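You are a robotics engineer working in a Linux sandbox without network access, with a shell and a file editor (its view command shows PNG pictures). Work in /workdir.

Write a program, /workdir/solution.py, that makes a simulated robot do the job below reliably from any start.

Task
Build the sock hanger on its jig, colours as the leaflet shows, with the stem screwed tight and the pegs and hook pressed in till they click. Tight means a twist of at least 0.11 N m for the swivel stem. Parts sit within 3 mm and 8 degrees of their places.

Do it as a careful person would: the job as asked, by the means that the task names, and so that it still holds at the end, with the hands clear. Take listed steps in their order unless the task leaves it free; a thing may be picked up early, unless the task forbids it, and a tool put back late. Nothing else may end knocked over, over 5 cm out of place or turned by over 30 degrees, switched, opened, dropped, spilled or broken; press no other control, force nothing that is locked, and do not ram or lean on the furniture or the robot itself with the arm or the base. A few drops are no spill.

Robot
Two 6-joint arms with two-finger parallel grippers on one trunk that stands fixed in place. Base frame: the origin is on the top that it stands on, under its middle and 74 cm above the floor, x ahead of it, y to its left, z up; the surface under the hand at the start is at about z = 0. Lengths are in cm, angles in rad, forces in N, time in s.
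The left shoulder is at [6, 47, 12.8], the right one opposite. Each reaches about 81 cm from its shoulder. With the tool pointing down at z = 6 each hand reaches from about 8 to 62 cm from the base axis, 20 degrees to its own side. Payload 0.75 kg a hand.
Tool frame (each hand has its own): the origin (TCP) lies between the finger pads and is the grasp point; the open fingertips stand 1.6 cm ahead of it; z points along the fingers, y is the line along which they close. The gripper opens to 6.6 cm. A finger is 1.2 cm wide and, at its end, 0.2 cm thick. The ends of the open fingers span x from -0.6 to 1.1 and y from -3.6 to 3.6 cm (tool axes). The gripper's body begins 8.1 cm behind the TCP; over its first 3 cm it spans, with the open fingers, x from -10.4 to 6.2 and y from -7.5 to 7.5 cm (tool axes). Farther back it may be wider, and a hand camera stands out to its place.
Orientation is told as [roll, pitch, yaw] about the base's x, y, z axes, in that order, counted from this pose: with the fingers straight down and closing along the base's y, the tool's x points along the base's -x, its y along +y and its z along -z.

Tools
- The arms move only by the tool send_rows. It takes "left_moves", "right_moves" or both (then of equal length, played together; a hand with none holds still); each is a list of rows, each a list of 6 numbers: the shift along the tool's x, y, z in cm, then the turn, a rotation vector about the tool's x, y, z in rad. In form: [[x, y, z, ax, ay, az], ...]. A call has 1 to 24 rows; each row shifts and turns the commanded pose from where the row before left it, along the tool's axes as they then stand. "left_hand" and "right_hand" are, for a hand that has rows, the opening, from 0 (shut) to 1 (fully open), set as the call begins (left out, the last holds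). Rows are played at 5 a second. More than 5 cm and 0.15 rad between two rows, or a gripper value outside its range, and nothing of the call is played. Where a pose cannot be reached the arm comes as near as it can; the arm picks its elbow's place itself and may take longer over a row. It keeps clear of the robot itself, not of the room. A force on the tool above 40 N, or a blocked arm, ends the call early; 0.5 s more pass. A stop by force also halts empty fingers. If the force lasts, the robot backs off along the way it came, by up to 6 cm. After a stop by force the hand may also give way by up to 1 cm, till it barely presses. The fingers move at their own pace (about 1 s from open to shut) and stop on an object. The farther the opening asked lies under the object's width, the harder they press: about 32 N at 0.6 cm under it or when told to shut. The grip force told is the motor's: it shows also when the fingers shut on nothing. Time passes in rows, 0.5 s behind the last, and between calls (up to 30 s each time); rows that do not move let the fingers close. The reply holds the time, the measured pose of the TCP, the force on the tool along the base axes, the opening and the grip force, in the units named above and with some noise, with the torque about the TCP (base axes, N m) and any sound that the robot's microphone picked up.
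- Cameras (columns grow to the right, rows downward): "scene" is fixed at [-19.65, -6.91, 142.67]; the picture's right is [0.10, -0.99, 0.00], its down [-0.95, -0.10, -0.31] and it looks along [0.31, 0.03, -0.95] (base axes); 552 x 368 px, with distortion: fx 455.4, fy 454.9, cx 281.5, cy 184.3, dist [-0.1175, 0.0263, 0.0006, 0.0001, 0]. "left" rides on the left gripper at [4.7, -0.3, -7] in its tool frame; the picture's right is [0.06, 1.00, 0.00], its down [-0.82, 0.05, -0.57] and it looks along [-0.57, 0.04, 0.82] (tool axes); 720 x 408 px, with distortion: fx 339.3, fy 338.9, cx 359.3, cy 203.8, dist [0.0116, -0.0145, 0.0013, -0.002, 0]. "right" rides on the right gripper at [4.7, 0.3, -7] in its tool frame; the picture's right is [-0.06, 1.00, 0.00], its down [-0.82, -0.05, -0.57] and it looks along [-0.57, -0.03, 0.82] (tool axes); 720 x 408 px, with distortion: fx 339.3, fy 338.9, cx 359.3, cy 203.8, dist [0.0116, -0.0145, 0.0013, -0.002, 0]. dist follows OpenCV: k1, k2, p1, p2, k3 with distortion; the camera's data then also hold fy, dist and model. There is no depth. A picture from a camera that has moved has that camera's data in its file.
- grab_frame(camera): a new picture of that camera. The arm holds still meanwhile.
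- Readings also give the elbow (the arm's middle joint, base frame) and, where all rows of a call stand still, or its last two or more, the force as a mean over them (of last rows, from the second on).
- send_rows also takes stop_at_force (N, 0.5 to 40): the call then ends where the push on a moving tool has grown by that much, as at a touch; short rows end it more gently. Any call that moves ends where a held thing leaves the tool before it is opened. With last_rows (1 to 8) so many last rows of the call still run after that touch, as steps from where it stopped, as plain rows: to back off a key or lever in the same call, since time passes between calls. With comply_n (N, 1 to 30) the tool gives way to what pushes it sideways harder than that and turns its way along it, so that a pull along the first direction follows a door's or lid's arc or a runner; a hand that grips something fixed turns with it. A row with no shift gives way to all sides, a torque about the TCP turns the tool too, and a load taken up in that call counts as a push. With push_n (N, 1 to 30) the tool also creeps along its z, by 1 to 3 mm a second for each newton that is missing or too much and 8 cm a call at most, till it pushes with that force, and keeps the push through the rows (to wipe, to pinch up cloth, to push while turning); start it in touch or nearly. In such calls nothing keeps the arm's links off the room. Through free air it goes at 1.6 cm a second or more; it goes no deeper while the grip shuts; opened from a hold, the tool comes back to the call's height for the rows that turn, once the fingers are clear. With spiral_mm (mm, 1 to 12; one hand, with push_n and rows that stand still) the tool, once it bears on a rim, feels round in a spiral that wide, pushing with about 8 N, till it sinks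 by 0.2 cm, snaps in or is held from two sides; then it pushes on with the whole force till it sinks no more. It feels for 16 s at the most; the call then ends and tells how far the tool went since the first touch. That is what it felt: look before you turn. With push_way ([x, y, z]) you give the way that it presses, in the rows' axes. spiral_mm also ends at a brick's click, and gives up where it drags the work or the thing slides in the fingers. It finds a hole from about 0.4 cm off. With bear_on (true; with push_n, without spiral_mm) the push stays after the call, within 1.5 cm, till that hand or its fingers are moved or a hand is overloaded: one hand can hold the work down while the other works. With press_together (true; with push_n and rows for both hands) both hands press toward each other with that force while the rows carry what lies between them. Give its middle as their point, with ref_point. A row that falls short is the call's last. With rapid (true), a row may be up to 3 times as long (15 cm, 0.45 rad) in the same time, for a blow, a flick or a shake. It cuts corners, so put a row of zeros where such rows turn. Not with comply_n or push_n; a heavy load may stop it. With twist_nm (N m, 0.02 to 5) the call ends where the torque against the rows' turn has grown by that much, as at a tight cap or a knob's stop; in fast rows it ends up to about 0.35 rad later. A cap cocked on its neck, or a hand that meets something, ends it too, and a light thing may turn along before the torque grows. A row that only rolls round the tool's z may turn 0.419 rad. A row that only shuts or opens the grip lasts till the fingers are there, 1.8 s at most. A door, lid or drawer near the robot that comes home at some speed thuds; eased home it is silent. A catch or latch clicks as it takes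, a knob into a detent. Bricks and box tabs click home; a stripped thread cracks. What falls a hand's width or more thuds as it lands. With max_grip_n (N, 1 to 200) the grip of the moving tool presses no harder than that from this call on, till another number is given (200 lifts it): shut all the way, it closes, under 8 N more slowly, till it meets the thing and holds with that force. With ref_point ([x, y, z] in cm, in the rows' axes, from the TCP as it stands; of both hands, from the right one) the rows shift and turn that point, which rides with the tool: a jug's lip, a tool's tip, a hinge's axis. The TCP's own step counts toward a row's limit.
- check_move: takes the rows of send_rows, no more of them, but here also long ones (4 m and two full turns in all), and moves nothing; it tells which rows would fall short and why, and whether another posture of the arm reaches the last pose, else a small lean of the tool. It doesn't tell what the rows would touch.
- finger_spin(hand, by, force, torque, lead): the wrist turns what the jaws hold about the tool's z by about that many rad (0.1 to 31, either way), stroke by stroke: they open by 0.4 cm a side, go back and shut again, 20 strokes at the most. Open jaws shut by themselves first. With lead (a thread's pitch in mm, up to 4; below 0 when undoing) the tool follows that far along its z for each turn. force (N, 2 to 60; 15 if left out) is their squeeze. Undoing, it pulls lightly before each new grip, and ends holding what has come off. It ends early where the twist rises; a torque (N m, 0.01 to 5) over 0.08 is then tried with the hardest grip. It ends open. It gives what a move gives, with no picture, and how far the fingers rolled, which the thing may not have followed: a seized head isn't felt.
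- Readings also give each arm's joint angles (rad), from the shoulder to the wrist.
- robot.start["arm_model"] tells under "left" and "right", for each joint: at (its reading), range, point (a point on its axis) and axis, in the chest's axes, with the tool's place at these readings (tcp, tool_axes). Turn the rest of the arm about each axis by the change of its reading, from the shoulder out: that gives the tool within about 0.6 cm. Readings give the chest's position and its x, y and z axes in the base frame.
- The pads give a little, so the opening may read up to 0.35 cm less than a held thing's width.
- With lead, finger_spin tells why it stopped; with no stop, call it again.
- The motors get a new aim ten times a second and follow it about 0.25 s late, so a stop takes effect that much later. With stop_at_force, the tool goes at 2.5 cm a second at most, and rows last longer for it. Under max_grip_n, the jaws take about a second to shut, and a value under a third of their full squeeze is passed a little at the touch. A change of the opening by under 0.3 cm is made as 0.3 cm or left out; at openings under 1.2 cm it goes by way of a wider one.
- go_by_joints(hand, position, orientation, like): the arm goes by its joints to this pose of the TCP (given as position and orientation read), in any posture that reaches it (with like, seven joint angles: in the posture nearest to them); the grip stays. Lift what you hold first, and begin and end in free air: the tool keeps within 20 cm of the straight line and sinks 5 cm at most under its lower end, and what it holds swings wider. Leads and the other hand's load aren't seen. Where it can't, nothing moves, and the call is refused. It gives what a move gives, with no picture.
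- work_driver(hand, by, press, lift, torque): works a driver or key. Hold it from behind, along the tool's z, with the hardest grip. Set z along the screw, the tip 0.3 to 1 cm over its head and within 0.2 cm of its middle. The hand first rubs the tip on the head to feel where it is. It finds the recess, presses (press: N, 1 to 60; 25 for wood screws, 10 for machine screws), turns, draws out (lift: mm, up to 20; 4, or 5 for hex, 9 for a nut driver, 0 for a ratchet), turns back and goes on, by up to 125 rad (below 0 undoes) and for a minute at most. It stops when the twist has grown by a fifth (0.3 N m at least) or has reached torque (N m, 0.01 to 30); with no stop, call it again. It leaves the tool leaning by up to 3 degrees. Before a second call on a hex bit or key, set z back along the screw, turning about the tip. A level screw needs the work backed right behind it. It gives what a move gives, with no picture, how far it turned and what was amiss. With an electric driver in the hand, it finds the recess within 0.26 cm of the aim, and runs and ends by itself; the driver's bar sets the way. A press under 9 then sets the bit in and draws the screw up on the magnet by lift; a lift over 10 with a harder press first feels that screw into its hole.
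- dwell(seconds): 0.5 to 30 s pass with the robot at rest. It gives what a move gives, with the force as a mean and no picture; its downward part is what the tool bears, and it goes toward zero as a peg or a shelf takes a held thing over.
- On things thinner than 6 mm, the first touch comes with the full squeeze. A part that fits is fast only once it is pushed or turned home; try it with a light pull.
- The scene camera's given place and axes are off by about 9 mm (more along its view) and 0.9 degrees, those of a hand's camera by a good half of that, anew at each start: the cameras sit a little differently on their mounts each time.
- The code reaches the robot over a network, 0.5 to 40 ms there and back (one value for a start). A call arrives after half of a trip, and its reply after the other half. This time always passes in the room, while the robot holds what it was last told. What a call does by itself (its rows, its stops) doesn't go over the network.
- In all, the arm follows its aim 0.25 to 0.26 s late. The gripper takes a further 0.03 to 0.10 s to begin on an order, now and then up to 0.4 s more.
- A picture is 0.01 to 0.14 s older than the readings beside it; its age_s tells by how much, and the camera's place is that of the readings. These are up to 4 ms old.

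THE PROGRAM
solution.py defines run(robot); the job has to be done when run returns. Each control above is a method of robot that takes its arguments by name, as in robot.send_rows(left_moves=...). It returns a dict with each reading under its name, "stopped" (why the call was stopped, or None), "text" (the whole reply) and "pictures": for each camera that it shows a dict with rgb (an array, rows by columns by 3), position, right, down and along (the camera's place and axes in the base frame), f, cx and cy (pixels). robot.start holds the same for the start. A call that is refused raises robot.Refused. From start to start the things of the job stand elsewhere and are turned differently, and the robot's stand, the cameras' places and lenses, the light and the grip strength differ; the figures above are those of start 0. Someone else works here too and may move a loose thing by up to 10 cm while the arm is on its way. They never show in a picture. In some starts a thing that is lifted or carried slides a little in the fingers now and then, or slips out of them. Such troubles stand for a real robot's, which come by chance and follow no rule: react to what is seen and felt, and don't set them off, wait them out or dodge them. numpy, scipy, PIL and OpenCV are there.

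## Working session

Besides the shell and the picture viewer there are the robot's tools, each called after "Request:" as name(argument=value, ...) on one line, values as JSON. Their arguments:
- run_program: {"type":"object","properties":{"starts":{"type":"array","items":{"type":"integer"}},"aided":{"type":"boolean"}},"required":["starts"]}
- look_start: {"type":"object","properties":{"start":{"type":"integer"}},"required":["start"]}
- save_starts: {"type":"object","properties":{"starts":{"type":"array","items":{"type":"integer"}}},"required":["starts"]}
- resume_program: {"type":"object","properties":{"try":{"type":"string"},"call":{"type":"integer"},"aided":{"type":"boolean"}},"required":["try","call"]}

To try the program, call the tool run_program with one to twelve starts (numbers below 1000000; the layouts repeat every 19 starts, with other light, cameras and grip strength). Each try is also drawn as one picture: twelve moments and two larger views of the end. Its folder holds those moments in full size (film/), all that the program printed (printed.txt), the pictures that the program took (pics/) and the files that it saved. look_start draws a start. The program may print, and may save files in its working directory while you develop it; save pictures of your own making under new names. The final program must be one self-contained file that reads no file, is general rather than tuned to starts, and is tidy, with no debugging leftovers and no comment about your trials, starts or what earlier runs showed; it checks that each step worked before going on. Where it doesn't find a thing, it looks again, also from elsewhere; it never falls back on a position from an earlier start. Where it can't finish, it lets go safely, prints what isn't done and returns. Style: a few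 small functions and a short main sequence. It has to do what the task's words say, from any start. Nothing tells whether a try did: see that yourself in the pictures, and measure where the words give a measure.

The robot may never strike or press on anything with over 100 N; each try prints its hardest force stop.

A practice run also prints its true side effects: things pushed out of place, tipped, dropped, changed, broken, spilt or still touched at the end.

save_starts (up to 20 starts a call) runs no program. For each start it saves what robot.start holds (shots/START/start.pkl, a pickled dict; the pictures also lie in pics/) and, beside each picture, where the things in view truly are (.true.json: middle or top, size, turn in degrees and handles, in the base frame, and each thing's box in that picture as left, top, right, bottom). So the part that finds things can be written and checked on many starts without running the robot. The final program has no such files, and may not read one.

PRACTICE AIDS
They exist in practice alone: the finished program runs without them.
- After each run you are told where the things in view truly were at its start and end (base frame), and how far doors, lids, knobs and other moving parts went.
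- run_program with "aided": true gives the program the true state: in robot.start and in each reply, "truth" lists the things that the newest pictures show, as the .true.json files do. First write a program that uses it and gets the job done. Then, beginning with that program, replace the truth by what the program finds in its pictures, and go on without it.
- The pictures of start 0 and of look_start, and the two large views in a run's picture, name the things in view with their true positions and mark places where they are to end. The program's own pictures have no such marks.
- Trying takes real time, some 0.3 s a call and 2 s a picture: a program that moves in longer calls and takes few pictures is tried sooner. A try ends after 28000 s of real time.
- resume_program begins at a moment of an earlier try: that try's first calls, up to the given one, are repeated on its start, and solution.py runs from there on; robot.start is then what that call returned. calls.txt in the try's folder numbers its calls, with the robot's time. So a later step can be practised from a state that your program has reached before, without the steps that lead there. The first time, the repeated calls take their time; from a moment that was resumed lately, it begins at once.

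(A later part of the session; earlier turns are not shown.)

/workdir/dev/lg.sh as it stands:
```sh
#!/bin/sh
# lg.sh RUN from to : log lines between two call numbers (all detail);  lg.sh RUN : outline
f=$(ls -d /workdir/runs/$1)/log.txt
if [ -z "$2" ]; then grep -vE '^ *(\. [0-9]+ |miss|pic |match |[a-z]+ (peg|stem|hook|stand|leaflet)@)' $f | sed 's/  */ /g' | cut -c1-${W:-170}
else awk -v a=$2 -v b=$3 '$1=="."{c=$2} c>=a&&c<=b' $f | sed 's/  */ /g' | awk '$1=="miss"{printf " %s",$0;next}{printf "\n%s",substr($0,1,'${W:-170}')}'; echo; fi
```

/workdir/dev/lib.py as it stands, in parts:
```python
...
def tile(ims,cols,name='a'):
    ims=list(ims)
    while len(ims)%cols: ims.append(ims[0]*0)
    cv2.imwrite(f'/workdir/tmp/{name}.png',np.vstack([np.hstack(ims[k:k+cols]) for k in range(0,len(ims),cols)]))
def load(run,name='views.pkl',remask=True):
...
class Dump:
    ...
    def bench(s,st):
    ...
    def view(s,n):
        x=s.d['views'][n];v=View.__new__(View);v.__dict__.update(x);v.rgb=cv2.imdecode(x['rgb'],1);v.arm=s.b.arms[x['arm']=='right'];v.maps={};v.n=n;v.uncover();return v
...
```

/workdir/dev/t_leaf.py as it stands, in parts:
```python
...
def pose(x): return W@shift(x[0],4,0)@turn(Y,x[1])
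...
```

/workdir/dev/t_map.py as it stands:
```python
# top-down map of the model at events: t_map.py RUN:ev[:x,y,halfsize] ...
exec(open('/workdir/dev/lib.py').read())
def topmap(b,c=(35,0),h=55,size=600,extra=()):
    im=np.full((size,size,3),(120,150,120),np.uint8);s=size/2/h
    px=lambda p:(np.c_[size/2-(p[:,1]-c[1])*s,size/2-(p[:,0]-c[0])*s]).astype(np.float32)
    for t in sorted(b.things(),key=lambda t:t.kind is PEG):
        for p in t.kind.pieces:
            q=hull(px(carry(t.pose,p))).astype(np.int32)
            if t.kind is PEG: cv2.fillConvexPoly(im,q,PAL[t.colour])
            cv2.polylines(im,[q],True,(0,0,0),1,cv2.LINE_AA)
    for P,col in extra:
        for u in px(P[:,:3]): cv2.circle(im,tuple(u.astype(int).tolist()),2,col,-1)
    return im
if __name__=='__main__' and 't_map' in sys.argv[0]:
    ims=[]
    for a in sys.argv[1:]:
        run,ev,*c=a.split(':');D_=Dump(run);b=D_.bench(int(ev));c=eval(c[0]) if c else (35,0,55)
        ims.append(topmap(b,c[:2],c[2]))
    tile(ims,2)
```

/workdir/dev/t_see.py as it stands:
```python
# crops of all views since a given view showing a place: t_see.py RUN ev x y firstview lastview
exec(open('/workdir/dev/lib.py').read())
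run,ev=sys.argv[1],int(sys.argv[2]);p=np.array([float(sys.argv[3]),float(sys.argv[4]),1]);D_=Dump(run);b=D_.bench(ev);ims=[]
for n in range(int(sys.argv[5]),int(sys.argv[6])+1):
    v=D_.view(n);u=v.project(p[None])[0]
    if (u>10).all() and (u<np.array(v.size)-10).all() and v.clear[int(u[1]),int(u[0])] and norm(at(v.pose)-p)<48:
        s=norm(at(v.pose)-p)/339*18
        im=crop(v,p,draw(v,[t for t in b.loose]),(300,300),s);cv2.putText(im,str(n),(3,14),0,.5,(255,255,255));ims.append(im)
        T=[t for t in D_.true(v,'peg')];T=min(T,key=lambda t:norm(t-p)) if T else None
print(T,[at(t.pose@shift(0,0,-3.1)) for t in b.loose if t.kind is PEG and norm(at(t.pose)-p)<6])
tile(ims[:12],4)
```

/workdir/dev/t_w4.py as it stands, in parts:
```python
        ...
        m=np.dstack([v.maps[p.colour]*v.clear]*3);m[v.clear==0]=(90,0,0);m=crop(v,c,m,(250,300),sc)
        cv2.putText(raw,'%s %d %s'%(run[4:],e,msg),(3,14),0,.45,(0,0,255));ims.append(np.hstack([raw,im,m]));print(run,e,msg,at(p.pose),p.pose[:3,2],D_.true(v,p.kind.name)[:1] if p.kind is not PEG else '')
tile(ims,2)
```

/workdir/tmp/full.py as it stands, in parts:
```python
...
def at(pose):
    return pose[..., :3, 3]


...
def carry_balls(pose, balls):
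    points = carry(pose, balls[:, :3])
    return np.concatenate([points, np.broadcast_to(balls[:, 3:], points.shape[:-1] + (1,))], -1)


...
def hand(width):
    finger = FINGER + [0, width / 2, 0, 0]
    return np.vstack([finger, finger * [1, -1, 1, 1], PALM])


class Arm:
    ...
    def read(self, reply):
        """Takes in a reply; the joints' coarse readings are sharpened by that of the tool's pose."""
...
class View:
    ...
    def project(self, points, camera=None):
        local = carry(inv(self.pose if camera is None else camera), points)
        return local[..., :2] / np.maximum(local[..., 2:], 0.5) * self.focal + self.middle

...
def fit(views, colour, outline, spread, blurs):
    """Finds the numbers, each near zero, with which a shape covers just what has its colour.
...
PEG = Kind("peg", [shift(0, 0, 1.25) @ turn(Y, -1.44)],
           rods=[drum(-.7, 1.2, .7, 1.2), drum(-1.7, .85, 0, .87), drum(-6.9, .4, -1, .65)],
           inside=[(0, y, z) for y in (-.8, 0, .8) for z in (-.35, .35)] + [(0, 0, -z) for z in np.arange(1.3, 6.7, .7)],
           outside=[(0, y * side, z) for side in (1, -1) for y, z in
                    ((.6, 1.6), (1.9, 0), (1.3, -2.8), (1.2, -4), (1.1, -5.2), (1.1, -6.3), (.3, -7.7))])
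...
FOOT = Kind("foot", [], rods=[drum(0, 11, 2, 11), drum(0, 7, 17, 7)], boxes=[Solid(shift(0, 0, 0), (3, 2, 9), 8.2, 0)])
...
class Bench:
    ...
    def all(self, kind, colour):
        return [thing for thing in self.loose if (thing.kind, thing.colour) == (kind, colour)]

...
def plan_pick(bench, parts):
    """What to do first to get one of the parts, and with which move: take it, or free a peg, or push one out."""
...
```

View /workdir/tmp/b.png

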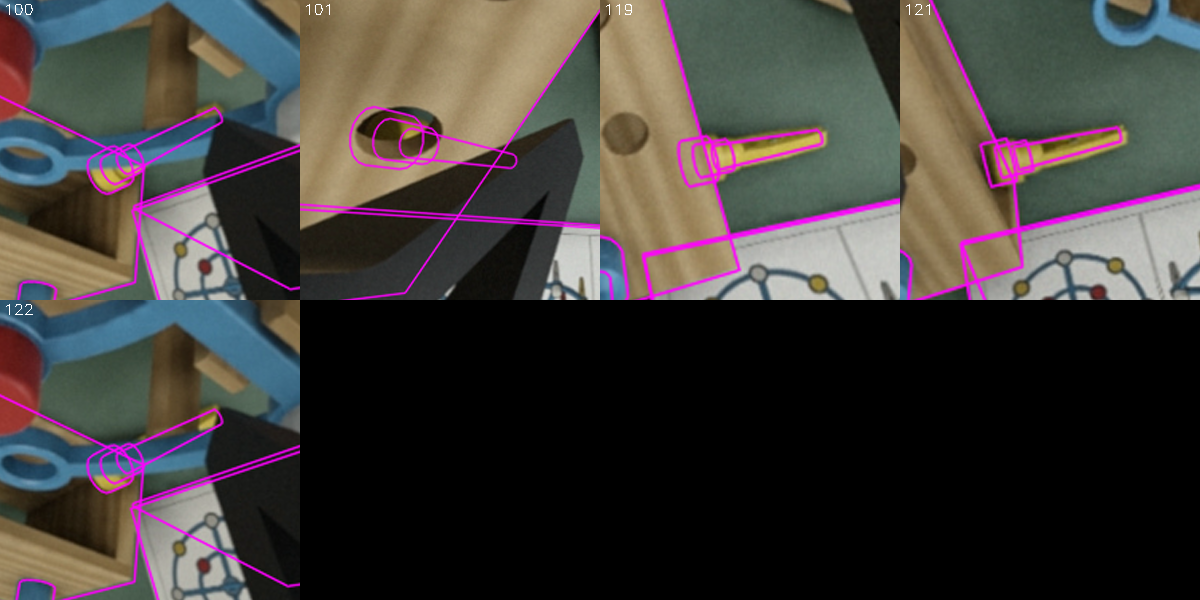

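View /workdir/tmp/a.png

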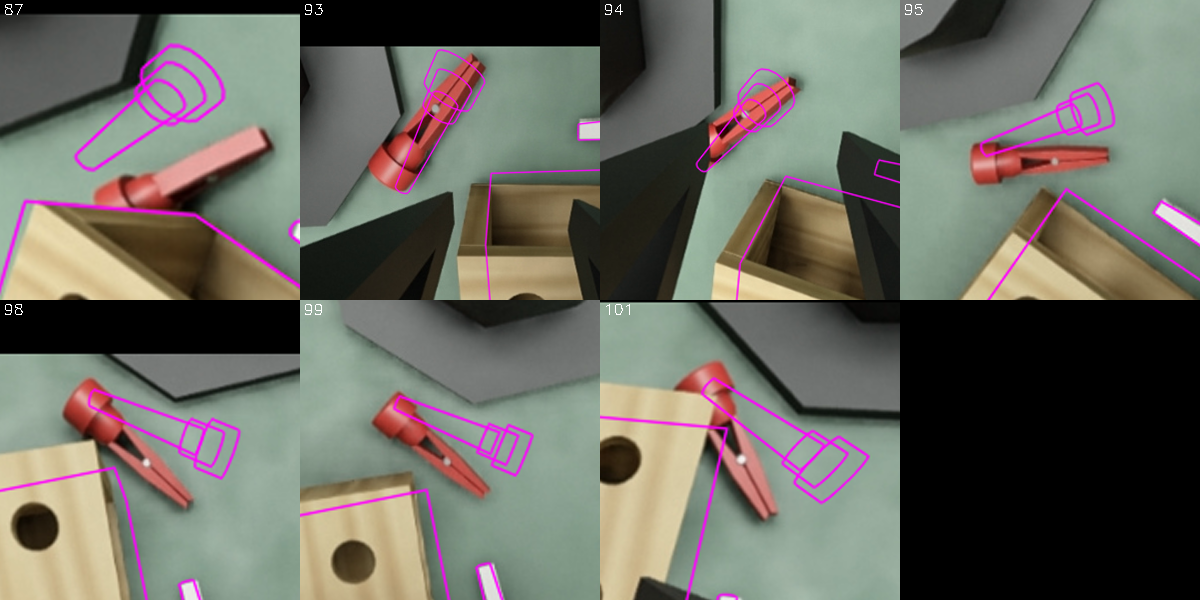

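```bash
cd /workdir && W=230 sh dev/lg.sh 034_start30 269 312 | grep -v -E "^ *(pic|> check|< check|> plan_pick)"; W=230 sh dev/lg.sh 034_start19 478 497 | grep -v -E "^ *(pic|> check|< check|> plan_pick)"
```

```text
 . 269 457.6 l 6 [31.55 9.16 17.75] F [0.2, 0.5, -1.8] Tz 0.0 w 0.86 0.0 q [ 0.03 1.51 -0.57]   miss [ 0.07 -0. -0.31]
> mount red peg(-4.2,-4.2) call 269 ev 46
 > fetch peg red call 269 ev 47
 < plan_pick [push Move(left room 0.35 score 0.75 w0 to [46.65 37.8 2.14] z[-0.41 0.15 -0.9 ] q[ 0.45 0.74 0.88 0.08 1.94 -1.45] red peg@[43.09 30.18 1.25][ 0.05 -0.99 0.13])] TRUE-EST [ 7.93 0.24 -0.05] tilt 82/83 cpu 1.7
 . 270 461.7 l 9 [47.03 26.1 11.33] F [-7.7, 3.0, -1.0] Tz 0.08 w 3.35 0.0 q [ 0.08 1.94 -1.45] 
 < plan_pick [push Move(left room 0.35 score 0.80 w0 to [46.65 37.8 2.14] z[-0.41 0.15 -0.9 ] q[ 0.45 0.74 0.88 0.08 1.94 -1.45] red peg@[43.09 30.18 1.25][ 0.05 -0.99 0.13])] TRUE-EST [-0.07 -0.06 -0.05] tilt 82/83 cpu 1.8
 . 272 464.6 l 2 [46.89 25.79 10.89] F [4.9, -2.9, 0.8] Tz 0.0 w 0.0 21.6 q [ 0.08 1.93 -1.45] 
 > push Move(left room 0.35 score 0.80 w0 to [46.65 37.8 2.14] z[-0.41 0.15 -0.9 ] q[ 0.45 0.74 0.88 0.08 1.94 -1.45] red peg@[43.09 30.18 1.25][ 0.05 -0.99 0.13]) call 272 ev 51
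 . 273 466.7 l 7 [45.51 26.51 7.84] F [6.3, -3.9, -0.5] Tz 0.06 w 0.0 21.8 q [ 0.07 1.78 -1.45]   miss [ 0.02 0.01 -0.15]
 . 274 468.4 l 5 [44.43 26.84 5.66] F [5.5, -3.2, -0.1] Tz -0.04 w 0.0 21.4 q [ 0.08 1.69 -1.46]   miss [-0.03 -0.05 -0.08]
 . 275 470.0 l 5 [43.73 27.17 3.97] F [6.7, -3.2, -0.7] Tz -0.03 w 0.0 21.5 q [ 0.08 1.63 -1.46]   miss [ 0.08 -0.02 0.03]
 . 276 471.7 l 5 [42.8 27.39 2.13] F [4.7, -2.4, -0.8] Tz -0.01 w 0.0 21.3 q [ 0.08 1.56 -1.46]   miss [-0.03 -0.09 -0.02]
 . 277 474.2 l 8 [44.17 31.08 2.18] F [4.5, -3.0, -0.7] Tz 0.07 w 0.0 22.0 q [ 0.05 1.55 -1.53]   miss [-0.05 -0.16 0.04]
 . 278 476.4 l 8 [45.33 34.4 2.15] F [0.5, -0.6, 0.3] Tz 0.07 w 0.0 21.7 q [ 0.01 1.55 -1.59]   miss [-0.1 -0.12 0.01]
 . 279 478.7 l 8 [46.68 37.84 2.44] F [-5.1, 0.8, 0.0] Tz 0.09 w 0.0 21.2 q [-0.02 1.56 -1.66]   miss [0.03 0.03 0.3 ]
 . 280 480.8 l 8 [50.7 36.33 11.38] F [-8.8, 1.6, -1.7] Tz 0.04 w 0.0 21.4 q [-0.02 1.93 -1.67]   miss [-0.03 -0.02 -0.08]
 . 281 482.8 l 7 [50.14 38.91 24.22] F [6.8, -3.0, 2.1] Tz -0.05 w 6.6 0.1 q [-0.54 1.9 -1.6 ] 
 . 283 487.0 l 18 [32.87 43.37 34.68] F [2.6, 0.3, 2.7] Tz -0.03 w 6.6 0.1 q [-0. 1.7 0. ] 
 < plan_pick [push Move(left room 0.80 score 1.40 w0 to [45.79 41.07 2.13] z[-0.47 -0.19 -0.86] q[ 0.14 0.66 1.07 0.3 1.85 -1.56] red peg@[43.87 36.02 1.25][ 0.44 -0.89 0.13])] TRUE-EST [-0.05 -0.08 0.05] tilt 82/83 cpu 1.4
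 . 284 492.6 l 17 [48.74 35.51 10.09] F [-6.9, 0.6, 0.6] Tz 0.08 w 3.3 0.0 q [ 0.3 1.84 -1.55] 
 < plan_pick [push Move(left room 0.80 score 1.48 w0 to [45.79 41.07 2.13] z[-0.47 -0.19 -0.86] q[ 0.14 0.66 1.07 0.3 1.85 -1.56] red peg@[43.87 36.02 1.25][ 0.44 -0.89 0.13])] TRUE-EST [-0.05 -0.08 0.05] tilt 82/83 cpu 1.2
 . 286 494.9 l 2 [48.67 35.55 10.47] F [0.7, -0.1, -2.5] Tz 0.1 w 0.0 24.0 q [ 0.3 1.86 -1.56] 
 > push Move(left room 0.80 score 1.48 w0 to [45.79 41.07 2.13] z[-0.47 -0.19 -0.86] q[ 0.14 0.66 1.07 0.3 1.85 -1.56] red peg@[43.87 36.02 1.25][ 0.44 -0.89 0.13]) call 286 ev 56
 . 287 497.2 l 7 [47.14 34.8 7.66] F [6.8, -0.4, 0.4] Tz 0.06 w 0.0 24.2 q [ 0.3 1.73 -1.58]   miss [ 0.07 -0.02 -0.06]
 . 288 498.9 l 6 [45.99 34.3 5.71] F [5.3, -1.2, -0.7] Tz 0.02 w 0.0 24.4 q [ 0.3 1.63 -1.59]   miss [ 0.11 -0.05 0.14]
 . 289 500.6 l 5 [44.72 34.02 3.64] F [5.7, -0.8, -0.3] Tz -0.02 w 0.0 24.3 q [ 0.31 1.56 -1.6 ]   miss [-0.22 0.05 -0.21]
 . 290 502.0 l 4 [44.84 34. 3.74] F [-2.8, 0.8, -1.9] Tz 0.0 w 0.0 24.2 q [ 0.31 1.56 -1.6 ]   miss [-0.09 0.03 -0.11]
 . 291 503.7 l 5 [44.17 33.5 2.39] F [1.3, 0.3, 1.9] Tz 0.03 w 0.0 24.0 q [ 0.31 1.51 -1.61]   miss [ 0.18 -0.09 0.26]
 . 292 505.1 l 4 [44.08 33.51 2.16] F [3.1, -0.1, 1.0] Tz 0.02 w 0.0 24.2 q [ 0.31 1.5 -1.61]   miss [ 0.09 -0.08 0.03]
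 . 293 507.1 l 6 [44.72 36.13 2.48] F [-4.2, -0.3, 2.2] Tz 0.08 w 0.0 23.5 q [ 0.29 1.53 -1.65]   miss [ 0.07 -0.18 0.35]
 . 294 508.4 l 4 [44.73 36.17 2.43] F [-1.2, -1.1, 5.5] Tz 0.0 w 0.0 24.3 q [ 0.29 1.53 -1.65]   miss [ 0.08 -0.14 0.3 ]
 . 295 510.3 l 6 [45.1 38.89 2.08] F [-5.2, -0.7, 0.7] Tz 0.07 w 0.0 23.9 q [ 0.26 1.54 -1.7 ]   miss [-0.12 0.19 -0.04]
 . 296 512.0 l 5 [45.72 41.19 2.08] F [-5.5, -1.4, 0.1] Tz 0.07 w 0.0 24.4 q [ 0.24 1.57 -1.73]   miss [-0.07 0.12 -0.04]
 . 297 514.2 l 8 [50.38 43.16 10.52] F [-7.5, -0.8, -1.1] Tz -0.07 w 0.0 24.2 q [ 0.23 1.92 -1.7 ]   miss [-0.12 0.06 -0.14]
 . 298 516.6 l 9 [45.37 49.59 23.52] F [6.8, -1.3, 1.6] Tz -0.05 w 6.6 0.0 q [-0.19 1.97 -1.12] 
 . 300 519.4 l 11 [33.12 43.4 34.69] F [2.9, -0.5, 2.3] Tz -0.02 w 6.6 0.0 q [ 0. 1.7 -0. ] 
 < plan_pick [free Move(left room 0.35 score 0.18 w2.2 to [40.66 41.7 1.99] z[ 0.13 -0.22 -0.97] q[-0.05 -0.08 2.07 0.29 1.03 -1.19] red peg@[43.24 39.09 1.25][ 0.7 -0.7 0.13])] TRUE-EST [-0.04 -0.08 0.05] tilt 83/83 cpu 0.5
 . 301 522.9 l 11 [39.43 43.8 11.64] F [1.0, -0.6, 1.4] Tz 0.01 w 3.3 0.1 q [ 0.28 1.03 -1.18] 
 < plan_pick [free Move(left room 0.47 score 0.36 w2.2 to [40.54 41.82 1.99] z[ 0.13 -0.22 -0.97] q[-0.05 -0.08 2.07 0.29 1.03 -1.2 ] red peg@[43.12 39.21 1.25][ 0.7 -0.7 0.13])] TRUE-EST [ 0.08 -0.2 0.05] tilt 83/83 cpu 0.5
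 . 303 524.6 l 2 [39.31 43.99 11.56] F [3.9, -0.3, -0.4] Tz 0.01 w 2.21 0.0 q [ 0.28 1.03 -1.2 ] 
 > take Move(left room 0.47 score 0.36 w2.2 to [40.54 41.82 1.99] z[ 0.13 -0.22 -0.97] q[-0.05 -0.08 2.07 0.29 1.03 -1.2 ] red peg@[43.12 39.21 1.25][ 0.7 -0.7 0.13]) call 303 ev 61
 . 304 526.9 l 7 [39.7 43.19 8.22] F [0.1, -0.1, 0.4] Tz 0.01 w 2.21 0.1 q [ 0.31 0.9 -1.21]   miss [-0.03 -0.04 -0.07]
 . 305 528.7 l 6 [40.1 42.58 5.86] F [0.7, 0.2, 2.3] Tz -0.03 w 2.21 0.0 q [ 0.33 0.82 -1.22]   miss [ 0.06 -0.1 -0. ]
 . 306 530.2 l 5 [40.35 42.3 3.96] F [-0.1, 0.1, 1.7] Tz -0.01 w 2.21 0.1 q [ 0.34 0.76 -1.23]   miss [0.06 0.05 0.04]
 . 307 531.8 l 5 [40.51 41.88 2.05] F [0.3, -0.1, 3.0] Tz 0.0 w 2.21 0.1 q [ 0.36 0.7 -1.25]   miss [-0.03 0.06 0.06]
 . 308 533.1 l 2 [40.5 41.8 2.05] F [0.3, 0.7, 3.5] Tz 0.08 w 0.83 31.3 q [ 0.37 0.7 -1.25] 
 > plan_lift left call 308 ev 62
 < plan_lift Move(left room 0.80 score 0.62 w0.83 to [46.04 44.1 12.05] z[ 0.13 -0.22 -0.97] q[ 0.02 0.14 2.18 0.37 0.7 -1.25] None) [ 5.54 2.3 10. ] cpu 0.3
 . 309 536.2 l 9 [44.25 43.41 3.88] F [-5.0, -0.9, -0.3] Tz -0.02 w 0.83 31.3 q [ 0.33 0.82 -1.25]   miss [-0.13 -0.01 -0.17]
 . 310 538.5 l 7 [45.92 44.12 6.35] F [-0.4, -0.4, -3.4] Tz -0.01 w 0.83 30.8 q [ 0.32 0.92 -1.24]   miss [-0.12 0.02 -0.2 ]
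 . 311 540.1 l 5 [46.07 44.19 11.77] F [0.6, 0.8, -2.5] Tz 0.01 w 0.83 31.4 q [ 0.29 1.08 -1.18]   miss [ 0.03 0.09 -0.28]
 > lay_down left call 311 ev 63
 . 312 541.6 l 4 [48.31 44.67 12.14] F [-4.0, -0.6, -1.8] Tz -0.04 w 0.83 30.1 q [ 0.24 1.05 -0.89] 

 . 478 874.7 r 6 [18.95 -0.1 17.44] F [-0.8, -2.2, -2.4] Tz -0.06 w 0.74 0.1 q [-0.02 1.57 -1.88]   miss [-0.07 -0.22 -0.47]
> mount white peg(-0.0,-11.5) call 478 ev 132
 > fetch peg white call 478 ev 133
 < plan_pick [push Move(right room 0.06 score 0.68 w0 to [ 22.41 -39.11 2.25] z[-0.09 -0.12 -0.99] q[ 0.91 -0.45 2.38 -0.03 1.34 -0.09] white peg@[ 17.73 -36.32 1.25][-0.92 -0.37 0.13])] TRUE-EST [-0.11 -0.01 -0.05] tilt 82/83 cpu
 . 479 880.6 r 21 [ 17.46 -33.26 12.98] F [1.5, 3.0, 0.2] Tz 0.04 w 3.35 0.0 q [-0.03 1.35 -0.11] 
 < plan_pick [push Move(right room 0.20 score 0.88 w0 to [ 25.14 -41.13 2.25] z[-0.09 -0.12 -0.99] q[ 0.91 -0.44 2.38 -0.03 1.33 -0.09] white peg@[ 17.84 -36.33 1.25][-0.92 -0.36 0.13])] TRUE-EST [-0.24 0.03 -0.05] tilt 82/83 cpu 
 . 481 882.7 r 2 [ 17.16 -33.42 12.23] F [1.3, -0.2, 1.3] Tz 0.06 w 0.0 23.3 q [-0.03 1.34 -0.08] 
 > push Move(right room 0.20 score 0.88 w0 to [ 25.14 -41.13 2.25] z[-0.09 -0.12 -0.99] q[ 0.91 -0.44 2.38 -0.03 1.33 -0.09] white peg@[ 17.84 -36.33 1.25][-0.92 -0.36 0.13]) call 481 ev 137
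 . 482 884.9 r 7 [ 16.88 -33.75 8.69] F [-0.4, 0.0, 1.2] Tz -0.01 w 0.0 23.1 q [-0.03 1.19 -0.08]   miss [0.05 0.1 0.01]
 . 483 886.6 r 6 [ 16.63 -34.12 6.25] F [-0.2, 1.4, 1.8] Tz 0.0 w 0.0 23.4 q [-0.02 1.09 -0.09]   miss [0.02 0.03 0.05]
 . 484 888.2 r 5 [ 16.5 -34.44 4.22] F [0.2, -0.4, 1.7] Tz 0.02 w 0.0 22.9 q [-0.03 1. -0.08]   miss [ 0.07 -0.05 -0.01]
 . 485 889.7 r 5 [ 16.21 -34.64 2.26] F [0.6, 0.0, 1.1] Tz 0.0 w 0.0 23.0 q [-0.03 0.91 -0.09]   miss [-0.05 -0.01 0. ]
 . 486 892.2 r 8 [ 19.29 -36.94 2.12] F [-5.1, -1.1, 1.7] Tz -0.05 w 0.0 23.8 q [-0.06 0.9 -0.26]   miss [-0.21 0.06 -0.13]
 . 487 894.5 r 8 [ 22.38 -39.09 2.3 ] F [-4.2, -1.1, 2.7] Tz -0.02 w 0.0 23.3 q [-0.1 0.89 -0.42]   miss [ 0.06 -0.03 0.05]
 . 488 896.7 r 7 [ 25.26 -41.11 2.2 ] F [-2.9, -0.4, 0.9] Tz -0.04 w 0.0 23.2 q [-0.12 0.88 -0.55]   miss [ 0.11 0.02 -0.06]
 . 489 898.8 r 8 [ 26.12 -39.8 12.08] F [0.2, 0.5, -2.9] Tz -0.01 w 0.0 22.9 q [-0.09 1.29 -0.55]   miss [ 0.01 0.12 -0. ]
 . 490 901.6 r 11 [ 33.17 -42.82 34.49] F [0.0, 0.0, -2.6] Tz 0.03 w 0.0 23.1 q [-0. 1.7 -0. ] 
 . 491 904.0 r 9 [ 25.28 -41.97 24.4 ] F [0.7, -1.0, 1.5] Tz -0.04 w 6.6 0.0 q [ 0.03 2.06 -0.02] 
 < plan_pick [take Move(right room 0.80 score 0.91 w3.3 to [ 25.67 -39.3 2.09] z[-0.09 0.2 -0.98] q[ 0.09 -0.37 2.34 0.2 1.23 1.1 ] white peg@[ 25.51 -38.95 1.25][ 0.41 -0.9 0.13])] TRUE-EST [-0.06 -0.16 0.15] tilt 86/83 cpu 0.0
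 . 493 907.8 r 15 [ 26.76 -41.31 11.96] F [2.8, 1.2, 0.7] Tz 0.09 w 3.29 0.1 q [0.2 1.23 1.09] 
 < plan_pick [take Move(right room 0.75 score 0.92 w3.3 to [ 25.74 -39.46 2.09] z[-0.09 0.2 -0.98] q[ 0.08 -0.36 2.33 0.2 1.23 1.08] white peg@[ 25.57 -39.1 1.25][ 0.42 -0.9 0.13])] TRUE-EST [-0.1 0.01 0.15] tilt 86/83 cpu 0.0
 . 495 908.9 r 2 [ 26.59 -41.35 11.77] F [2.5, 1.1, 1.2] Tz -0.05 w 3.29 0.1 q [0.2 1.23 1.08] 
 > take Move(right room 0.75 score 0.92 w3.3 to [ 25.74 -39.46 2.09] z[-0.09 0.2 -0.98] q[ 0.08 -0.36 2.33 0.2 1.23 1.08] white peg@[ 25.57 -39.1 1.25][ 0.42 -0.9 0.13]) call 495 ev 142
 . 496 911.1 r 7 [ 26.34 -40.71 8.48] F [-0.1, -0.5, 2.4] Tz -0.05 w 3.29 0.1 q [0.22 1.1 1.08]   miss [0. 0.02 0.05]
 . 497 912.8 r 6 [ 26.07 -40.23 6.09] F [0.6, -0.1, 1.4] Tz 0.01 w 3.29 0.1 q [0.23 0.99 1.08]   miss [-0.04 0.01 0.1 ]
```

```bash
cd /workdir && cat > dev/t_moved.py <<'EOF'
# when did things move (aided runs): t_moved.py RUN..
exec(open('/workdir/dev/lib.py').read())
for run in sys.argv[1:]:
    d=pickle.load(open(f'/workdir/runs/{run}/dump.pkl','rb'));last={};print('==',run)
    for n,v in enumerate(d['views']):
        for t in v['truth']:
            if t['name'] in('hanging peg',): continue
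            k=(t['name'],t['centre'][1]>t.get('mid',0) if 'stand' in t['name'] else 0);c=np.array(t['centre'])
            if k in last and norm(last[k][0]-c)>.25 and (c[2]<11 or 'swivel' not in t['name']) : print('  ',t['name'],last[k][0],'->',c,'calls',last[k][1],v['call'])
            last[k]=(c,v['call'])
EOF
OMP_NUM_THREADS=1 python dev/t_moved.py 034_start19 034_start20 034_start22 034_start23 034_start26 034_start27 034_start28 034_start30
```

```text
== 034_start19
   peg stand [ 29.5 -27.    4.3] -> [ 31.7 -27.    4.3] calls 480 492
   peg stand [ 31.5 -27.    4.3] -> [ 29.7 -25.5   4.3] calls 674 690
== 034_start20
== 034_start22
   swivel stem [42.8 32.  10.5] -> [42.7 32.9 10.5] calls 568 584
   peg stand [34.5 32.   4.3] -> [34.4 32.9  4.3] calls 568 584
== 034_start23
   swivel stem [48.7 35.5 10.5] -> [48.3 35.8 10.5] calls 259 275
   hanger ring [36.   5.   8.9] -> [36.2  5.3  9.5] calls 315 337
   hanger ring [36.1  5.1  9.4] -> [35.9  5.1  8.9] calls 392 415
   swivel stem [48.4 35.8 10.5] -> [51.3 38.1 10.5] calls 825 841
   peg stand [40.6 33.1  4.3] -> [43.6 35.1  4.3] calls 825 841
== 034_start26
== 034_start27
== 034_start28
== 034_start30
   swivel stem [39.5 32.2 10.5] -> [37.9 31.3 10.5] calls 302 319
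   peg stand [31.2 32.8  4.3] -> [29.7 32.   4.3] calls 302 319
```

```bash
cd /workdir && f() { W=200 sh dev/lg.sh $1 $2 $3 | grep -v -E "^ *(pic|> check|< check|> plan_pick)"; }; f 034_start30 311 319; f 034_start19 673 690; f 034_start23 824 840;  f 034_start23 315 337
```

```text
 . 311 540.1 l 5 [46.07 44.19 11.77] F [0.6, 0.8, -2.5] Tz 0.01 w 0.83 31.4 q [ 0.29 1.08 -1.18]   miss [ 0.03 0.09 -0.28]
 > lay_down left call 311 ev 63
 . 312 541.6 l 4 [48.31 44.67 12.14] F [-4.0, -0.6, -1.8] Tz -0.04 w 0.83 30.1 q [ 0.24 1.05 -0.89] 
 . 313 546.0 l 16 [48.69 44.68 3.81] F [1.3, 1.3, 0.6] Tz -0.02 w 0.83 30.5 q [ 0.28 0.79 -0.96]   miss [0.29 0.08 0.22]
 . 314 547.3 l 4 [48.39 44.54 3.58] F [3.7, 0.0, -0.5] Tz 0.02 w 0.83 31.0 q [ 0.29 0.79 -0.97]   miss [-0.01 -0.06 -0.01]
 . 315 549.0 l 5 [48.38 44.56 2.21] F [1.6, 0.9, 0.8] Tz 0.0 w 0.83 30.9 q [ 0.3 0.75 -0.98]   miss [-0.02 -0.04 0.12]
 . 316 550.3 l 2 [48.34 44.55 2.17] F [0.7, 0.2, 1.1] Tz 0.04 w 3.33 0.1 q [ 0.3 0.75 -0.99] 
 . 317 552.5 l 8 [48.26 44.59 11.81] F [-0.7, 0.5, -2.6] Tz -0.05 w 3.33 0.0 q [ 0.24 1.05 -0.9 ]   miss [-0.14 -0.01 -0.28]
 < plan_pick [take Move(left room 0.80 score 0.93 w3.3 to [51.27 41.69 2.32] z[-0.15 0.15 -0.98] q[ 0.19 0.56 1.12 -0.09 1.61 -0.57] red peg@[50.99 41.96 1.48][ 0.7 -0.7 0.13])] TRUE? cpu 0.1
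 . 318 554.3 l 6 [52.74 39.98 12.04] F [-6.4, 2.1, -1.0] Tz -0.08 w 3.33 0.0 q [-0.09 1.6 -0.57] 
 < plan_pick [take Move(left room 0.80 score 0.97 w3.3 to [51.27 41.71 2.32] z[-0.15 0.15 -0.98] q[ 0.19 0.56 1.12 -0.09 1.61 -0.58] red peg@[50.99 41.98 1.48][ 0.7 -0.7 0.13])] TRUE-EST [-0.01 -0.03 

 . 673 1252.4 r 24 [ 45.6 -34.68 10.3 ] F [5.6, 0.4, -0.3] Tz 0.09 w 3.29 0.0 q [0.57 1.26 1.16] 
 < plan_pick [take Move(right room 0.57 score 0.74 w3.3 to [ 44.53 -29.3 1.9 ] z[-0.1 0.53 -0.84] q[0.05 0.29 1.72 0.58 1.25 1.17] yellow peg@[ 44.42 -28.66 1.25][ 0.18 -0.98 0.13])] TRUE-EST [-0.03 -
 . 675 1253.6 r 2 [ 45.51 -34.66 10.39] F [5.0, -0.4, -1.2] Tz 0.03 w 3.29 0.0 q [0.58 1.24 1.17] 
 > take Move(right room 0.57 score 0.74 w3.3 to [ 44.53 -29.3 1.9 ] z[-0.1 0.53 -0.84] q[0.05 0.29 1.72 0.58 1.25 1.17] yellow peg@[ 44.42 -28.66 1.25][ 0.18 -0.98 0.13]) call 675 ev 206
 . 676 1256.0 r 7 [ 45.25 -32.76 7.49] F [1.4, -0.4, 1.7] Tz 0.04 w 3.29 0.1 q [0.6 1.15 1.16]   miss [ 0.09 -0.02 0.1 ]
 . 677 1257.8 r 6 [ 45.07 -31.66 5.2 ] F [1.9, -1.0, 3.0] Tz 0.02 w 3.25 0.1 q [0.63 1.08 1.13]   miss [ 0.15 -0.25 -0.07]
 . 678 1259.3 r 5 [ 44.88 -30.45 3.71] F [1.7, -0.3, 1.5] Tz 0.02 w 3.25 0.0 q [0.65 1.03 1.12]   miss [ 0.15 -0.1 0.12]
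 . 679 1260.5 r 3 [ 44.69 -30.42 3.67] F [-1.8, -1.3, 2.7] Tz -0.05 w 3.25 0.0 q [0.65 1.04 1.12]   miss [-0.03 -0.07 0.09]
 . 680 1262.1 r 5 [ 44.58 -29.51 1.97] F [1.0, -1.0, 2.8] Tz 0.03 w 3.25 0.0 q [0.67 0.99 1.1 ]   miss [ 0.05 -0.21 0.07]
 . 681 1263.3 r 3 [ 44.61 -29.44 1.92] F [3.8, -0.6, 1.2] Tz 0.07 w 3.25 0.0 q [0.67 0.99 1.1 ]   miss [ 0.07 -0.15 0.02]
 . 682 1264.4 r 3 [ 44.56 -29.3 1.93] F [4.2, -1.3, 0.1] Tz 0.1 w 3.25 0.0 q [0.67 0.99 1.1 ]   miss [0.02 0. 0.03]
 . 683 1265.5 r 2 [ 44.36 -29.1 1.93] F [1.6, -0.6, 0.0] Tz 0.01 w 2.23 33.1 q [0.67 0.99 1.11] 
 > plan_lift right call 683 ev 207
 < plan_lift Move(right room 0.80 score 0.80 w2.23 to [ 44.36 -29.1 11.93] z[-0.1 0.53 -0.84] q[0.19 0.42 1.83 0.67 0.99 1.11] None) [ 0. 0. 10.] cpu 0.1
 . 684 1267.4 r 5 [ 44. -29.03 3.62] F [-0.2, -0.9, -3.1] Tz 0.0 w 2.23 33.1 q [0.65 1.04 1.15]   miss [-0.36 0.06 -0.31]
 . 685 1269.2 r 6 [ 44.24 -29. 6.21] F [0.4, -0.3, -2.5] Tz 0.04 w 2.23 32.4 q [0.63 1.09 1.2 ]   miss [-0.12 0.1 -0.22]
 . 686 1270.8 r 5 [ 44.26 -29. 11.65] F [-0.3, 0.0, -3.0] Tz -0.01 w 2.23 32.7 q [0.59 1.22 1.3 ]   miss [-0.1 0.1 -0.27]
 < fetch right cpu 1.5
 > set_in right yellow peg(8.1,-8.1) call 686 ev 208
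 > come_near right yellow peg(8.1,-8.1) call 686 ev 209
 . 687 1276.2 r 24 [ 33.8 -10.62 24.36] F [1.7, 4.0, 1.5] Tz -0.07 w 2.23 32.9 q [-0.71 0.68 0.93] 
 . 688 1276.9 r 1 [ 33.74 -10.71 24.37] F [1.4, 2.3, 0.1] Tz 0.02 w 2.23 32.7 q [-0.71 0.69 0.93] 
 . 689 1280.7 l 14 [34.73 3.68 18.78] F [-3.4, 4.5, -1.0] Tz 0.07 w 6.57 0.0 q [ 0.42 1.02 -0.46] 

 . 824 1449.7 l 17 [31.91 22.52 11.75] F [0.5, -0.6, 1.7] Tz -0.03 w 3.3 0.2 q [-0.04 1.2 2.16] 
 < plan_pick [free Move(left room -0.24 score -0.39 w2.2 to [31.94 22.8 1.82] z[-0. -0.01 -1. ] q[ 0.76 0.05 1.89 -0.03 1.21 2.15] yellow peg@[30.13 27.01 1.25][-0.37 0.92 0.13])] TRUE-EST [-0.13 -0.1
 . 826 1451.7 l 2 [31.95 22.92 11.64] F [2.8, -2.5, -0.7] Tz 0.04 w 2.21 0.0 q [-0.03 1.21 2.16] 
 > take Move(left room -0.24 score -0.39 w2.2 to [31.94 22.8 1.82] z[-0. -0.01 -1. ] q[ 0.76 0.05 1.89 -0.03 1.21 2.15] yellow peg@[30.13 27.01 1.25][-0.37 0.92 0.13]) call 826 ev 241
 . 827 1454.0 l 7 [31.92 22.97 8.44] F [0.6, 0.3, 0.8] Tz 0.0 w 2.21 0.1 q [-0.03 1.09 2.15]   miss [-0.03 0.1 0.12]
 . 828 1455.7 l 6 [31.93 22.79 5.86] F [0.7, -0.2, 0.8] Tz -0.01 w 2.21 0.1 q [-0.02 1.02 2.14]   miss [-0.01 -0.05 0.03]
 . 829 1457.3 l 5 [32.06 22.77 3.96] F [1.2, -1.2, 3.3] Tz -0.04 w 2.21 0.4 q [-0.03 0.95 2.15]   miss [ 0.12 -0.05 0.13]
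 . 830 1458.4 l 3 [31.99 22.82 3.92] F [-0.3, -1.0, 2.5] Tz 0.0 w 2.21 0.7 q [-0.03 0.95 2.15]   miss [0.06 0. 0.09]
 . 831 1460.0 l 5 [31.87 22.74 1.82] F [0.1, 0.2, 1.4] Tz 0.03 w 2.21 0.1 q [-0.02 0.89 2.14]   miss [-0.07 -0.06 0. ]
 . 832 1461.2 l 2 [31.74 22.79 1.71] F [0.2, -1.9, 4.4] Tz 0.04 w 0.82 33.4 q [-0.02 0.89 2.14] 
 > plan_lift left call 832 ev 242
 < plan_lift Move(left room -0.06 score -0.36 w0.82 to [27.49 18.55 11.71] z[-0. -0.01 -1. ] q[ 0.76 0.21 2.05 -0.02 0.89 2.14] None) [-4.24 -4.24 10. ] cpu 0.8
 . 833 1464.8 l 9 [28.68 20.05 3.43] F [-0.4, -0.2, -2.2] Tz 0.02 w 0.81 32.9 q [-0.02 0.95 2.67]   miss [-0.08 0.22 -0.28]
 . 834 1466.9 l 7 [27.48 18.67 6.08] F [0.0, -0.1, -2.5] Tz -0.06 w 0.81 32.6 q [-0.03 1.02 2.92]   miss [-0.01 0.12 -0.12]
 . 835 1468.4 l 5 [27.48 18.54 11.64] F [-0.1, -0.3, -2.8] Tz -0.07 w 0.81 33.2 q [-0.03 1.19 2.93]   miss [-0.01 -0.01 -0.07]
 > lay_down left call 835 ev 243
 . 836 1471.2 l 10 [17.93 10.55 12.03] F [-0.7, 3.3, -1.5] Tz 0.04 w 0.81 33.1 q [-0.04 1.24 2.8 ] 
 . 837 1474.3 l 16 [18.08 10.31 6.02] F [1.3, -0.3, 1.0] Tz 0.06 w 0.0 25.9 q [-0.04 1.05 2.8 ] STOP stopped in row 11 (left hand): the held thing left the tool; the commanded pose is now the measured  miss [ 0.08 -0.14 2.59]
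 . 838 1475.7 l 2 [18.08 10.3 5.98] F [0.2, -0.1, -0.4] Tz 0.01 w 3.3 0.1 q [-0.04 1.05 2.8 ] 
 . 839 1477.2 l 5 [18.01 10.14 12.48] F [0.0, 0.7, -2.5] Tz 0.04 w 3.3 0.0 q [-0.03 1.24 2.8 ]   miss [ 0.01 -0.31 0.56]
 < plan_pick [take Move(left room 0.80 score 0.94 w3.3 to [18.06 15.25 6.26] z[ 0.01 -0.22 -0.98] q[ 1.14 -0.23 2.07 0.06 1.11 2.65] yellow peg@[18.06 14.86 5.42][-0. 0.99 0.13])] TRUE? cpu 0.1
 . 840 1478.6 l 4 [17.97 17.31 16.35] F [0.7, -3.1, 0.5] Tz 0.03 w 3.3 0.0 q [0.06 1.11 2.65] 
 !! plan_pick Trouble('the part was not found')
 !! fetch Trouble('the part was not found')
!! mount Trouble('the part was not found')
> clear_hands call 841 ev 247

 . 316 541.7 r 2 [ 45.16 -11.35 11.72] F [1.7, 1.7, -1.2] Tz 0.0 w 0.0 25.4 q [-0.09 1.75 -0.7 ] 
 > push Move(right room 0.80 score 1.02 w0 to [ 37.23 -11.78 2.25] z[-0.02 -0.15 -0.99] q[ 0.78 0.77 0.74 -0.09 1.75 -0.69] red peg@[ 42.9 -13.04 1.25][0.96 0.25 0.13]) call 316 ev 70
 . 317 544.2 r 7 [ 45.02 -11.98 8.58] F [5.9, 6.9, 0.8] Tz 0.07 w 0.0 25.5 q [-0.09 1.61 -0.69]   miss [ 0.03 -0.06 -0.1 ]
 . 318 546.0 r 5 [ 44.91 -12.26 6.34] F [4.9, 4.5, 0.1] Tz 0.07 w 0.0 25.9 q [-0.09 1.53 -0.69]   miss [-0.03 0.03 0.14]
 . 319 547.9 r 5 [ 44.91 -12.49 4.64] F [0.6, 1.2, 2.3] Tz 0.05 w 0.0 25.7 q [-0.1 1.47 -0.68]   miss [0.01 0.1 0.41]
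 . 320 549.2 r 4 [ 44.81 -12.62 4.26] F [-4.3, -4.9, 0.4] Tz -0.04 w 0.0 25.9 q [-0.09 1.47 -0.68]   miss [-0.09 -0.03 0.03]
 . 321 550.9 r 5 [ 44.95 -12.81 2.39] F [-0.5, 0.9, 0.3] Tz -0.03 w 0.0 25.1 q [-0.1 1.41 -0.68]   miss [0.1 0.07 0.13]
 . 322 552.1 r 3 [ 44.91 -12.89 2.17] F [3.2, 4.4, -0.2] Tz -0.04 w 0.0 26.0 q [-0.1 1.41 -0.68]   miss [ 0.06 -0.01 -0.09]
 . 323 554.1 r 6 [ 42.54 -12.9 2.4 ] F [6.9, 3.2, 0.5] Tz 0.06 w 0.0 25.6 q [-0.09 1.35 -0.64]   miss [ 0.46 -0.42 0.14]
 . 324 555.6 r 5 [ 42.25 -12.7 2.45] F [-3.1, -5.6, 1.9] Tz 0.03 w 0.0 25.5 q [-0.09 1.36 -0.63]   miss [ 0.16 -0.22 0.2 ]
 . 325 556.9 r 4 [ 42.24 -12.56 2.45] F [0.0, -2.8, 2.9] Tz -0.08 w 0.0 26.2 q [-0.09 1.36 -0.63]   miss [ 0.15 -0.09 0.2 ]
 . 326 558.9 r 6 [ 40.27 -12.39 2.56] F [6.2, 2.6, 3.6] Tz 0.06 w 0.0 25.0 q [-0.09 1.31 -0.59]   miss [ 0.61 -0.26 0.31]
 . 327 560.5 r 5 [ 40.03 -12.38 2.54] F [4.2, -1.9, 7.6] Tz 0.08 w 0.0 24.9 q [-0.09 1.32 -0.59]   miss [ 0.38 -0.25 0.29]
 . 328 561.8 r 4 [ 39.9 -12.24 2.5 ] F [3.0, -1.6, 6.8] Tz 0.05 w 0.0 26.0 q [-0.09 1.32 -0.59]   miss [ 0.25 -0.11 0.25]
 . 329 563.1 r 4 [ 39.86 -12.2 2.48] F [1.7, -3.7, 7.9] Tz 0.07 w 0.0 25.5 q [-0.09 1.32 -0.59]   miss [ 0.2 -0.07 0.23]
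 . 330 565.1 r 6 [ 37.83 -11.96 2.55] F [7.7, 1.8, 6.5] Tz 0.16 w 0.0 26.0 q [-0.09 1.29 -0.55]   miss [ 0.59 -0.18 0.3 ]
 . 331 566.5 r 4 [ 37.7 -12.04 2.5 ] F [5.7, -0.7, 9.8] Tz 0.07 w 0.0 25.9 q [-0.09 1.29 -0.55]   miss [ 0.47 -0.26 0.25]
 . 332 567.8 r 4 [ 37.6 -11.95 2.45] F [4.6, -2.9, 10.1] Tz 0.07 w 0.0 25.5 q [-0.08 1.29 -0.55]   miss [ 0.37 -0.18 0.2 ]
 . 333 569.1 r 4 [ 37.39 -11.85 2.35] F [5.9, -3.4, 10.9] Tz 0.12 w 0.0 25.9 q [-0.08 1.29 -0.55]   miss [ 0.16 -0.07 0.1 ]
 . 334 571.3 r 8 [35.8 -9.48 10.78] F [0.2, -0.6, -2.4] Tz -0.06 w 0.0 25.5 q [-0.06 1.6 -0.55]   miss [-1.8 0.92 -1.46]
 . 335 574.6 r 14 [ 33.57 -42.47 35.18] F [3.0, 0.5, 2.0] Tz 0.06 w 0.0 26.1 q [ 0. 1.71 -0. ] 
 . 336 577.0 r 9 [ 36.39 -19.43 23.04] F [-5.0, -3.5, -2.3] Tz 0.03 w 6.6 0.0 q [0.5 2.04 0.35] 
 < plan_pick [push Move(right room 0.80 score 1.49 w0 to [ 29.66 -11.3 2.3 ] z[-0. -0. -1.] q[ 0.84 0.4 1.35 -0. 1.38 0.92] red peg@[ 34.72 -11.84 1.25][0.95 0.29 0.13])] TRUE-EST [ 0.11 -0.01 0.05] t
```

```bash
cd /workdir && cat > dev/t_x2.py <<'EOF'
exec(open('/workdir/dev/t_map.py').read())
ims=[]
for run,ev,col in (('034_start23',241,'yellow'),('034_start30',61,'red'),('034_start19',206,'yellow'),('034_start23',70,'red')):
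    D_=Dump(run);b=D_.bench(ev-1);act,m=plan_pick(b,b.all(PEG,col));print(act,m.room,at(m.poses[-1]))
    P=m.poses[-1];ex=[(carry_balls(P,hand(m.width)),(255,0,0))]
    ex=[(x[x[:,2]<10.5],c) for x,c in ex]
    if m.hold is not None:
        Q=P@m.hold;print('skew',np.degrees(np.arccos(Q[:3,2]@m.part.pose[:3,2])));ex.append((carry_balls(Q,PEG.balls),(255,0,255)))
    ims.append(topmap(b,at(m.part.pose)[:2],16,500,ex))
tile(ims,2)
EOF
OMP_NUM_THREADS=1 python dev/t_x2.py
```

```text
free -0.23664943853084816 [31.94 22.8   1.82]
skew 29.737811151609378
free 0.47157657211775517 [40.54 41.82  1.99]
skew 14.871147887960682
take 0.5706042207722797 [ 44.53 -29.3    1.9 ]
skew 0.0
push 0.8 [ 37.23 -11.78   2.25]
```

View /workdir/tmp/a.png

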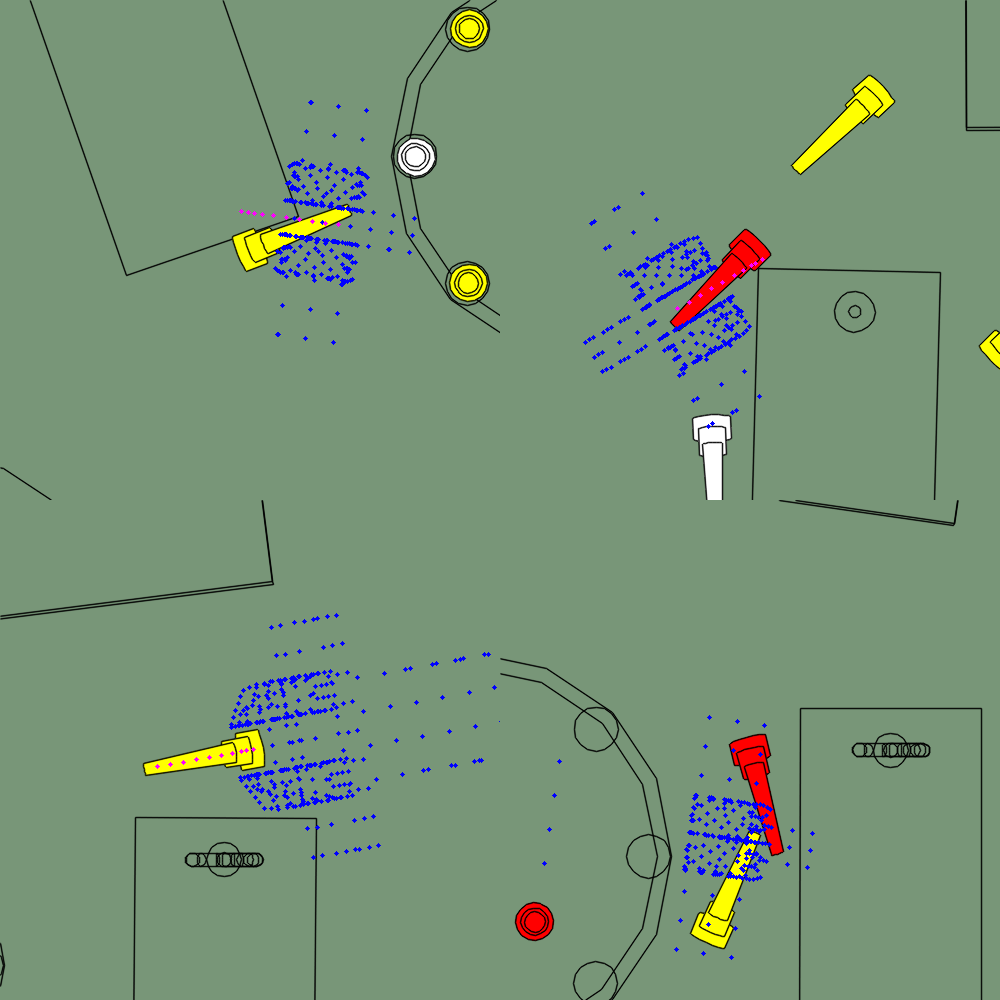

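```bash
cd /workdir
cat > dev/t_foot.py <<'EOF'
exec(open('/workdir/dev/lib.py').read())
ims=[]
for run,side in (('034_start30',1),('034_start22',1),('034_start28',-1)):
    D_=Dump(run);c=np.array([6,47*side,0]);k=0
    for n in range(len(D_.d['views'])):
        v=D_.view(n);p=c+[10,-6*side,0];u=v.project(p[None])[0]
        if not((u>60).all() and (u<np.array(v.size)-60).all() and v.clear[int(u[1]),int(u[0])]) or norm(at(v.pose)-p)>40: continue
        if k and norm(at(v.pose)-last)<6: continue
        last=at(v.pose);k+=1
        g=np.mgrid[0:400,0:400];P=np.dstack([c[0]+22-g[0]*.08,c[1]+16-g[1]*.08,0*g[0]+.5]).reshape(-1,3)
        uv=v.project(P).astype(np.float32).reshape(400,400,2);im=cv2.remap(v.rgb[...,::-1],uv[...,0],uv[...,1],1)
        im=(255*(im/255.)**.6).astype(np.uint8)
        for r in (5,10,15): cv2.circle(im,(200,275),int(r/.08),(255,0,255),1)
        cv2.putText(im,'%s %d %s'%(run[4:],n,at(v.pose).round()),(3,14),0,.45,(255,255,255));ims.append(im)
        if k==3: break
tile(ims,3)
EOF
OMP_NUM_THREADS=1 python dev/t_foot.py
```

```text
(no output)
```

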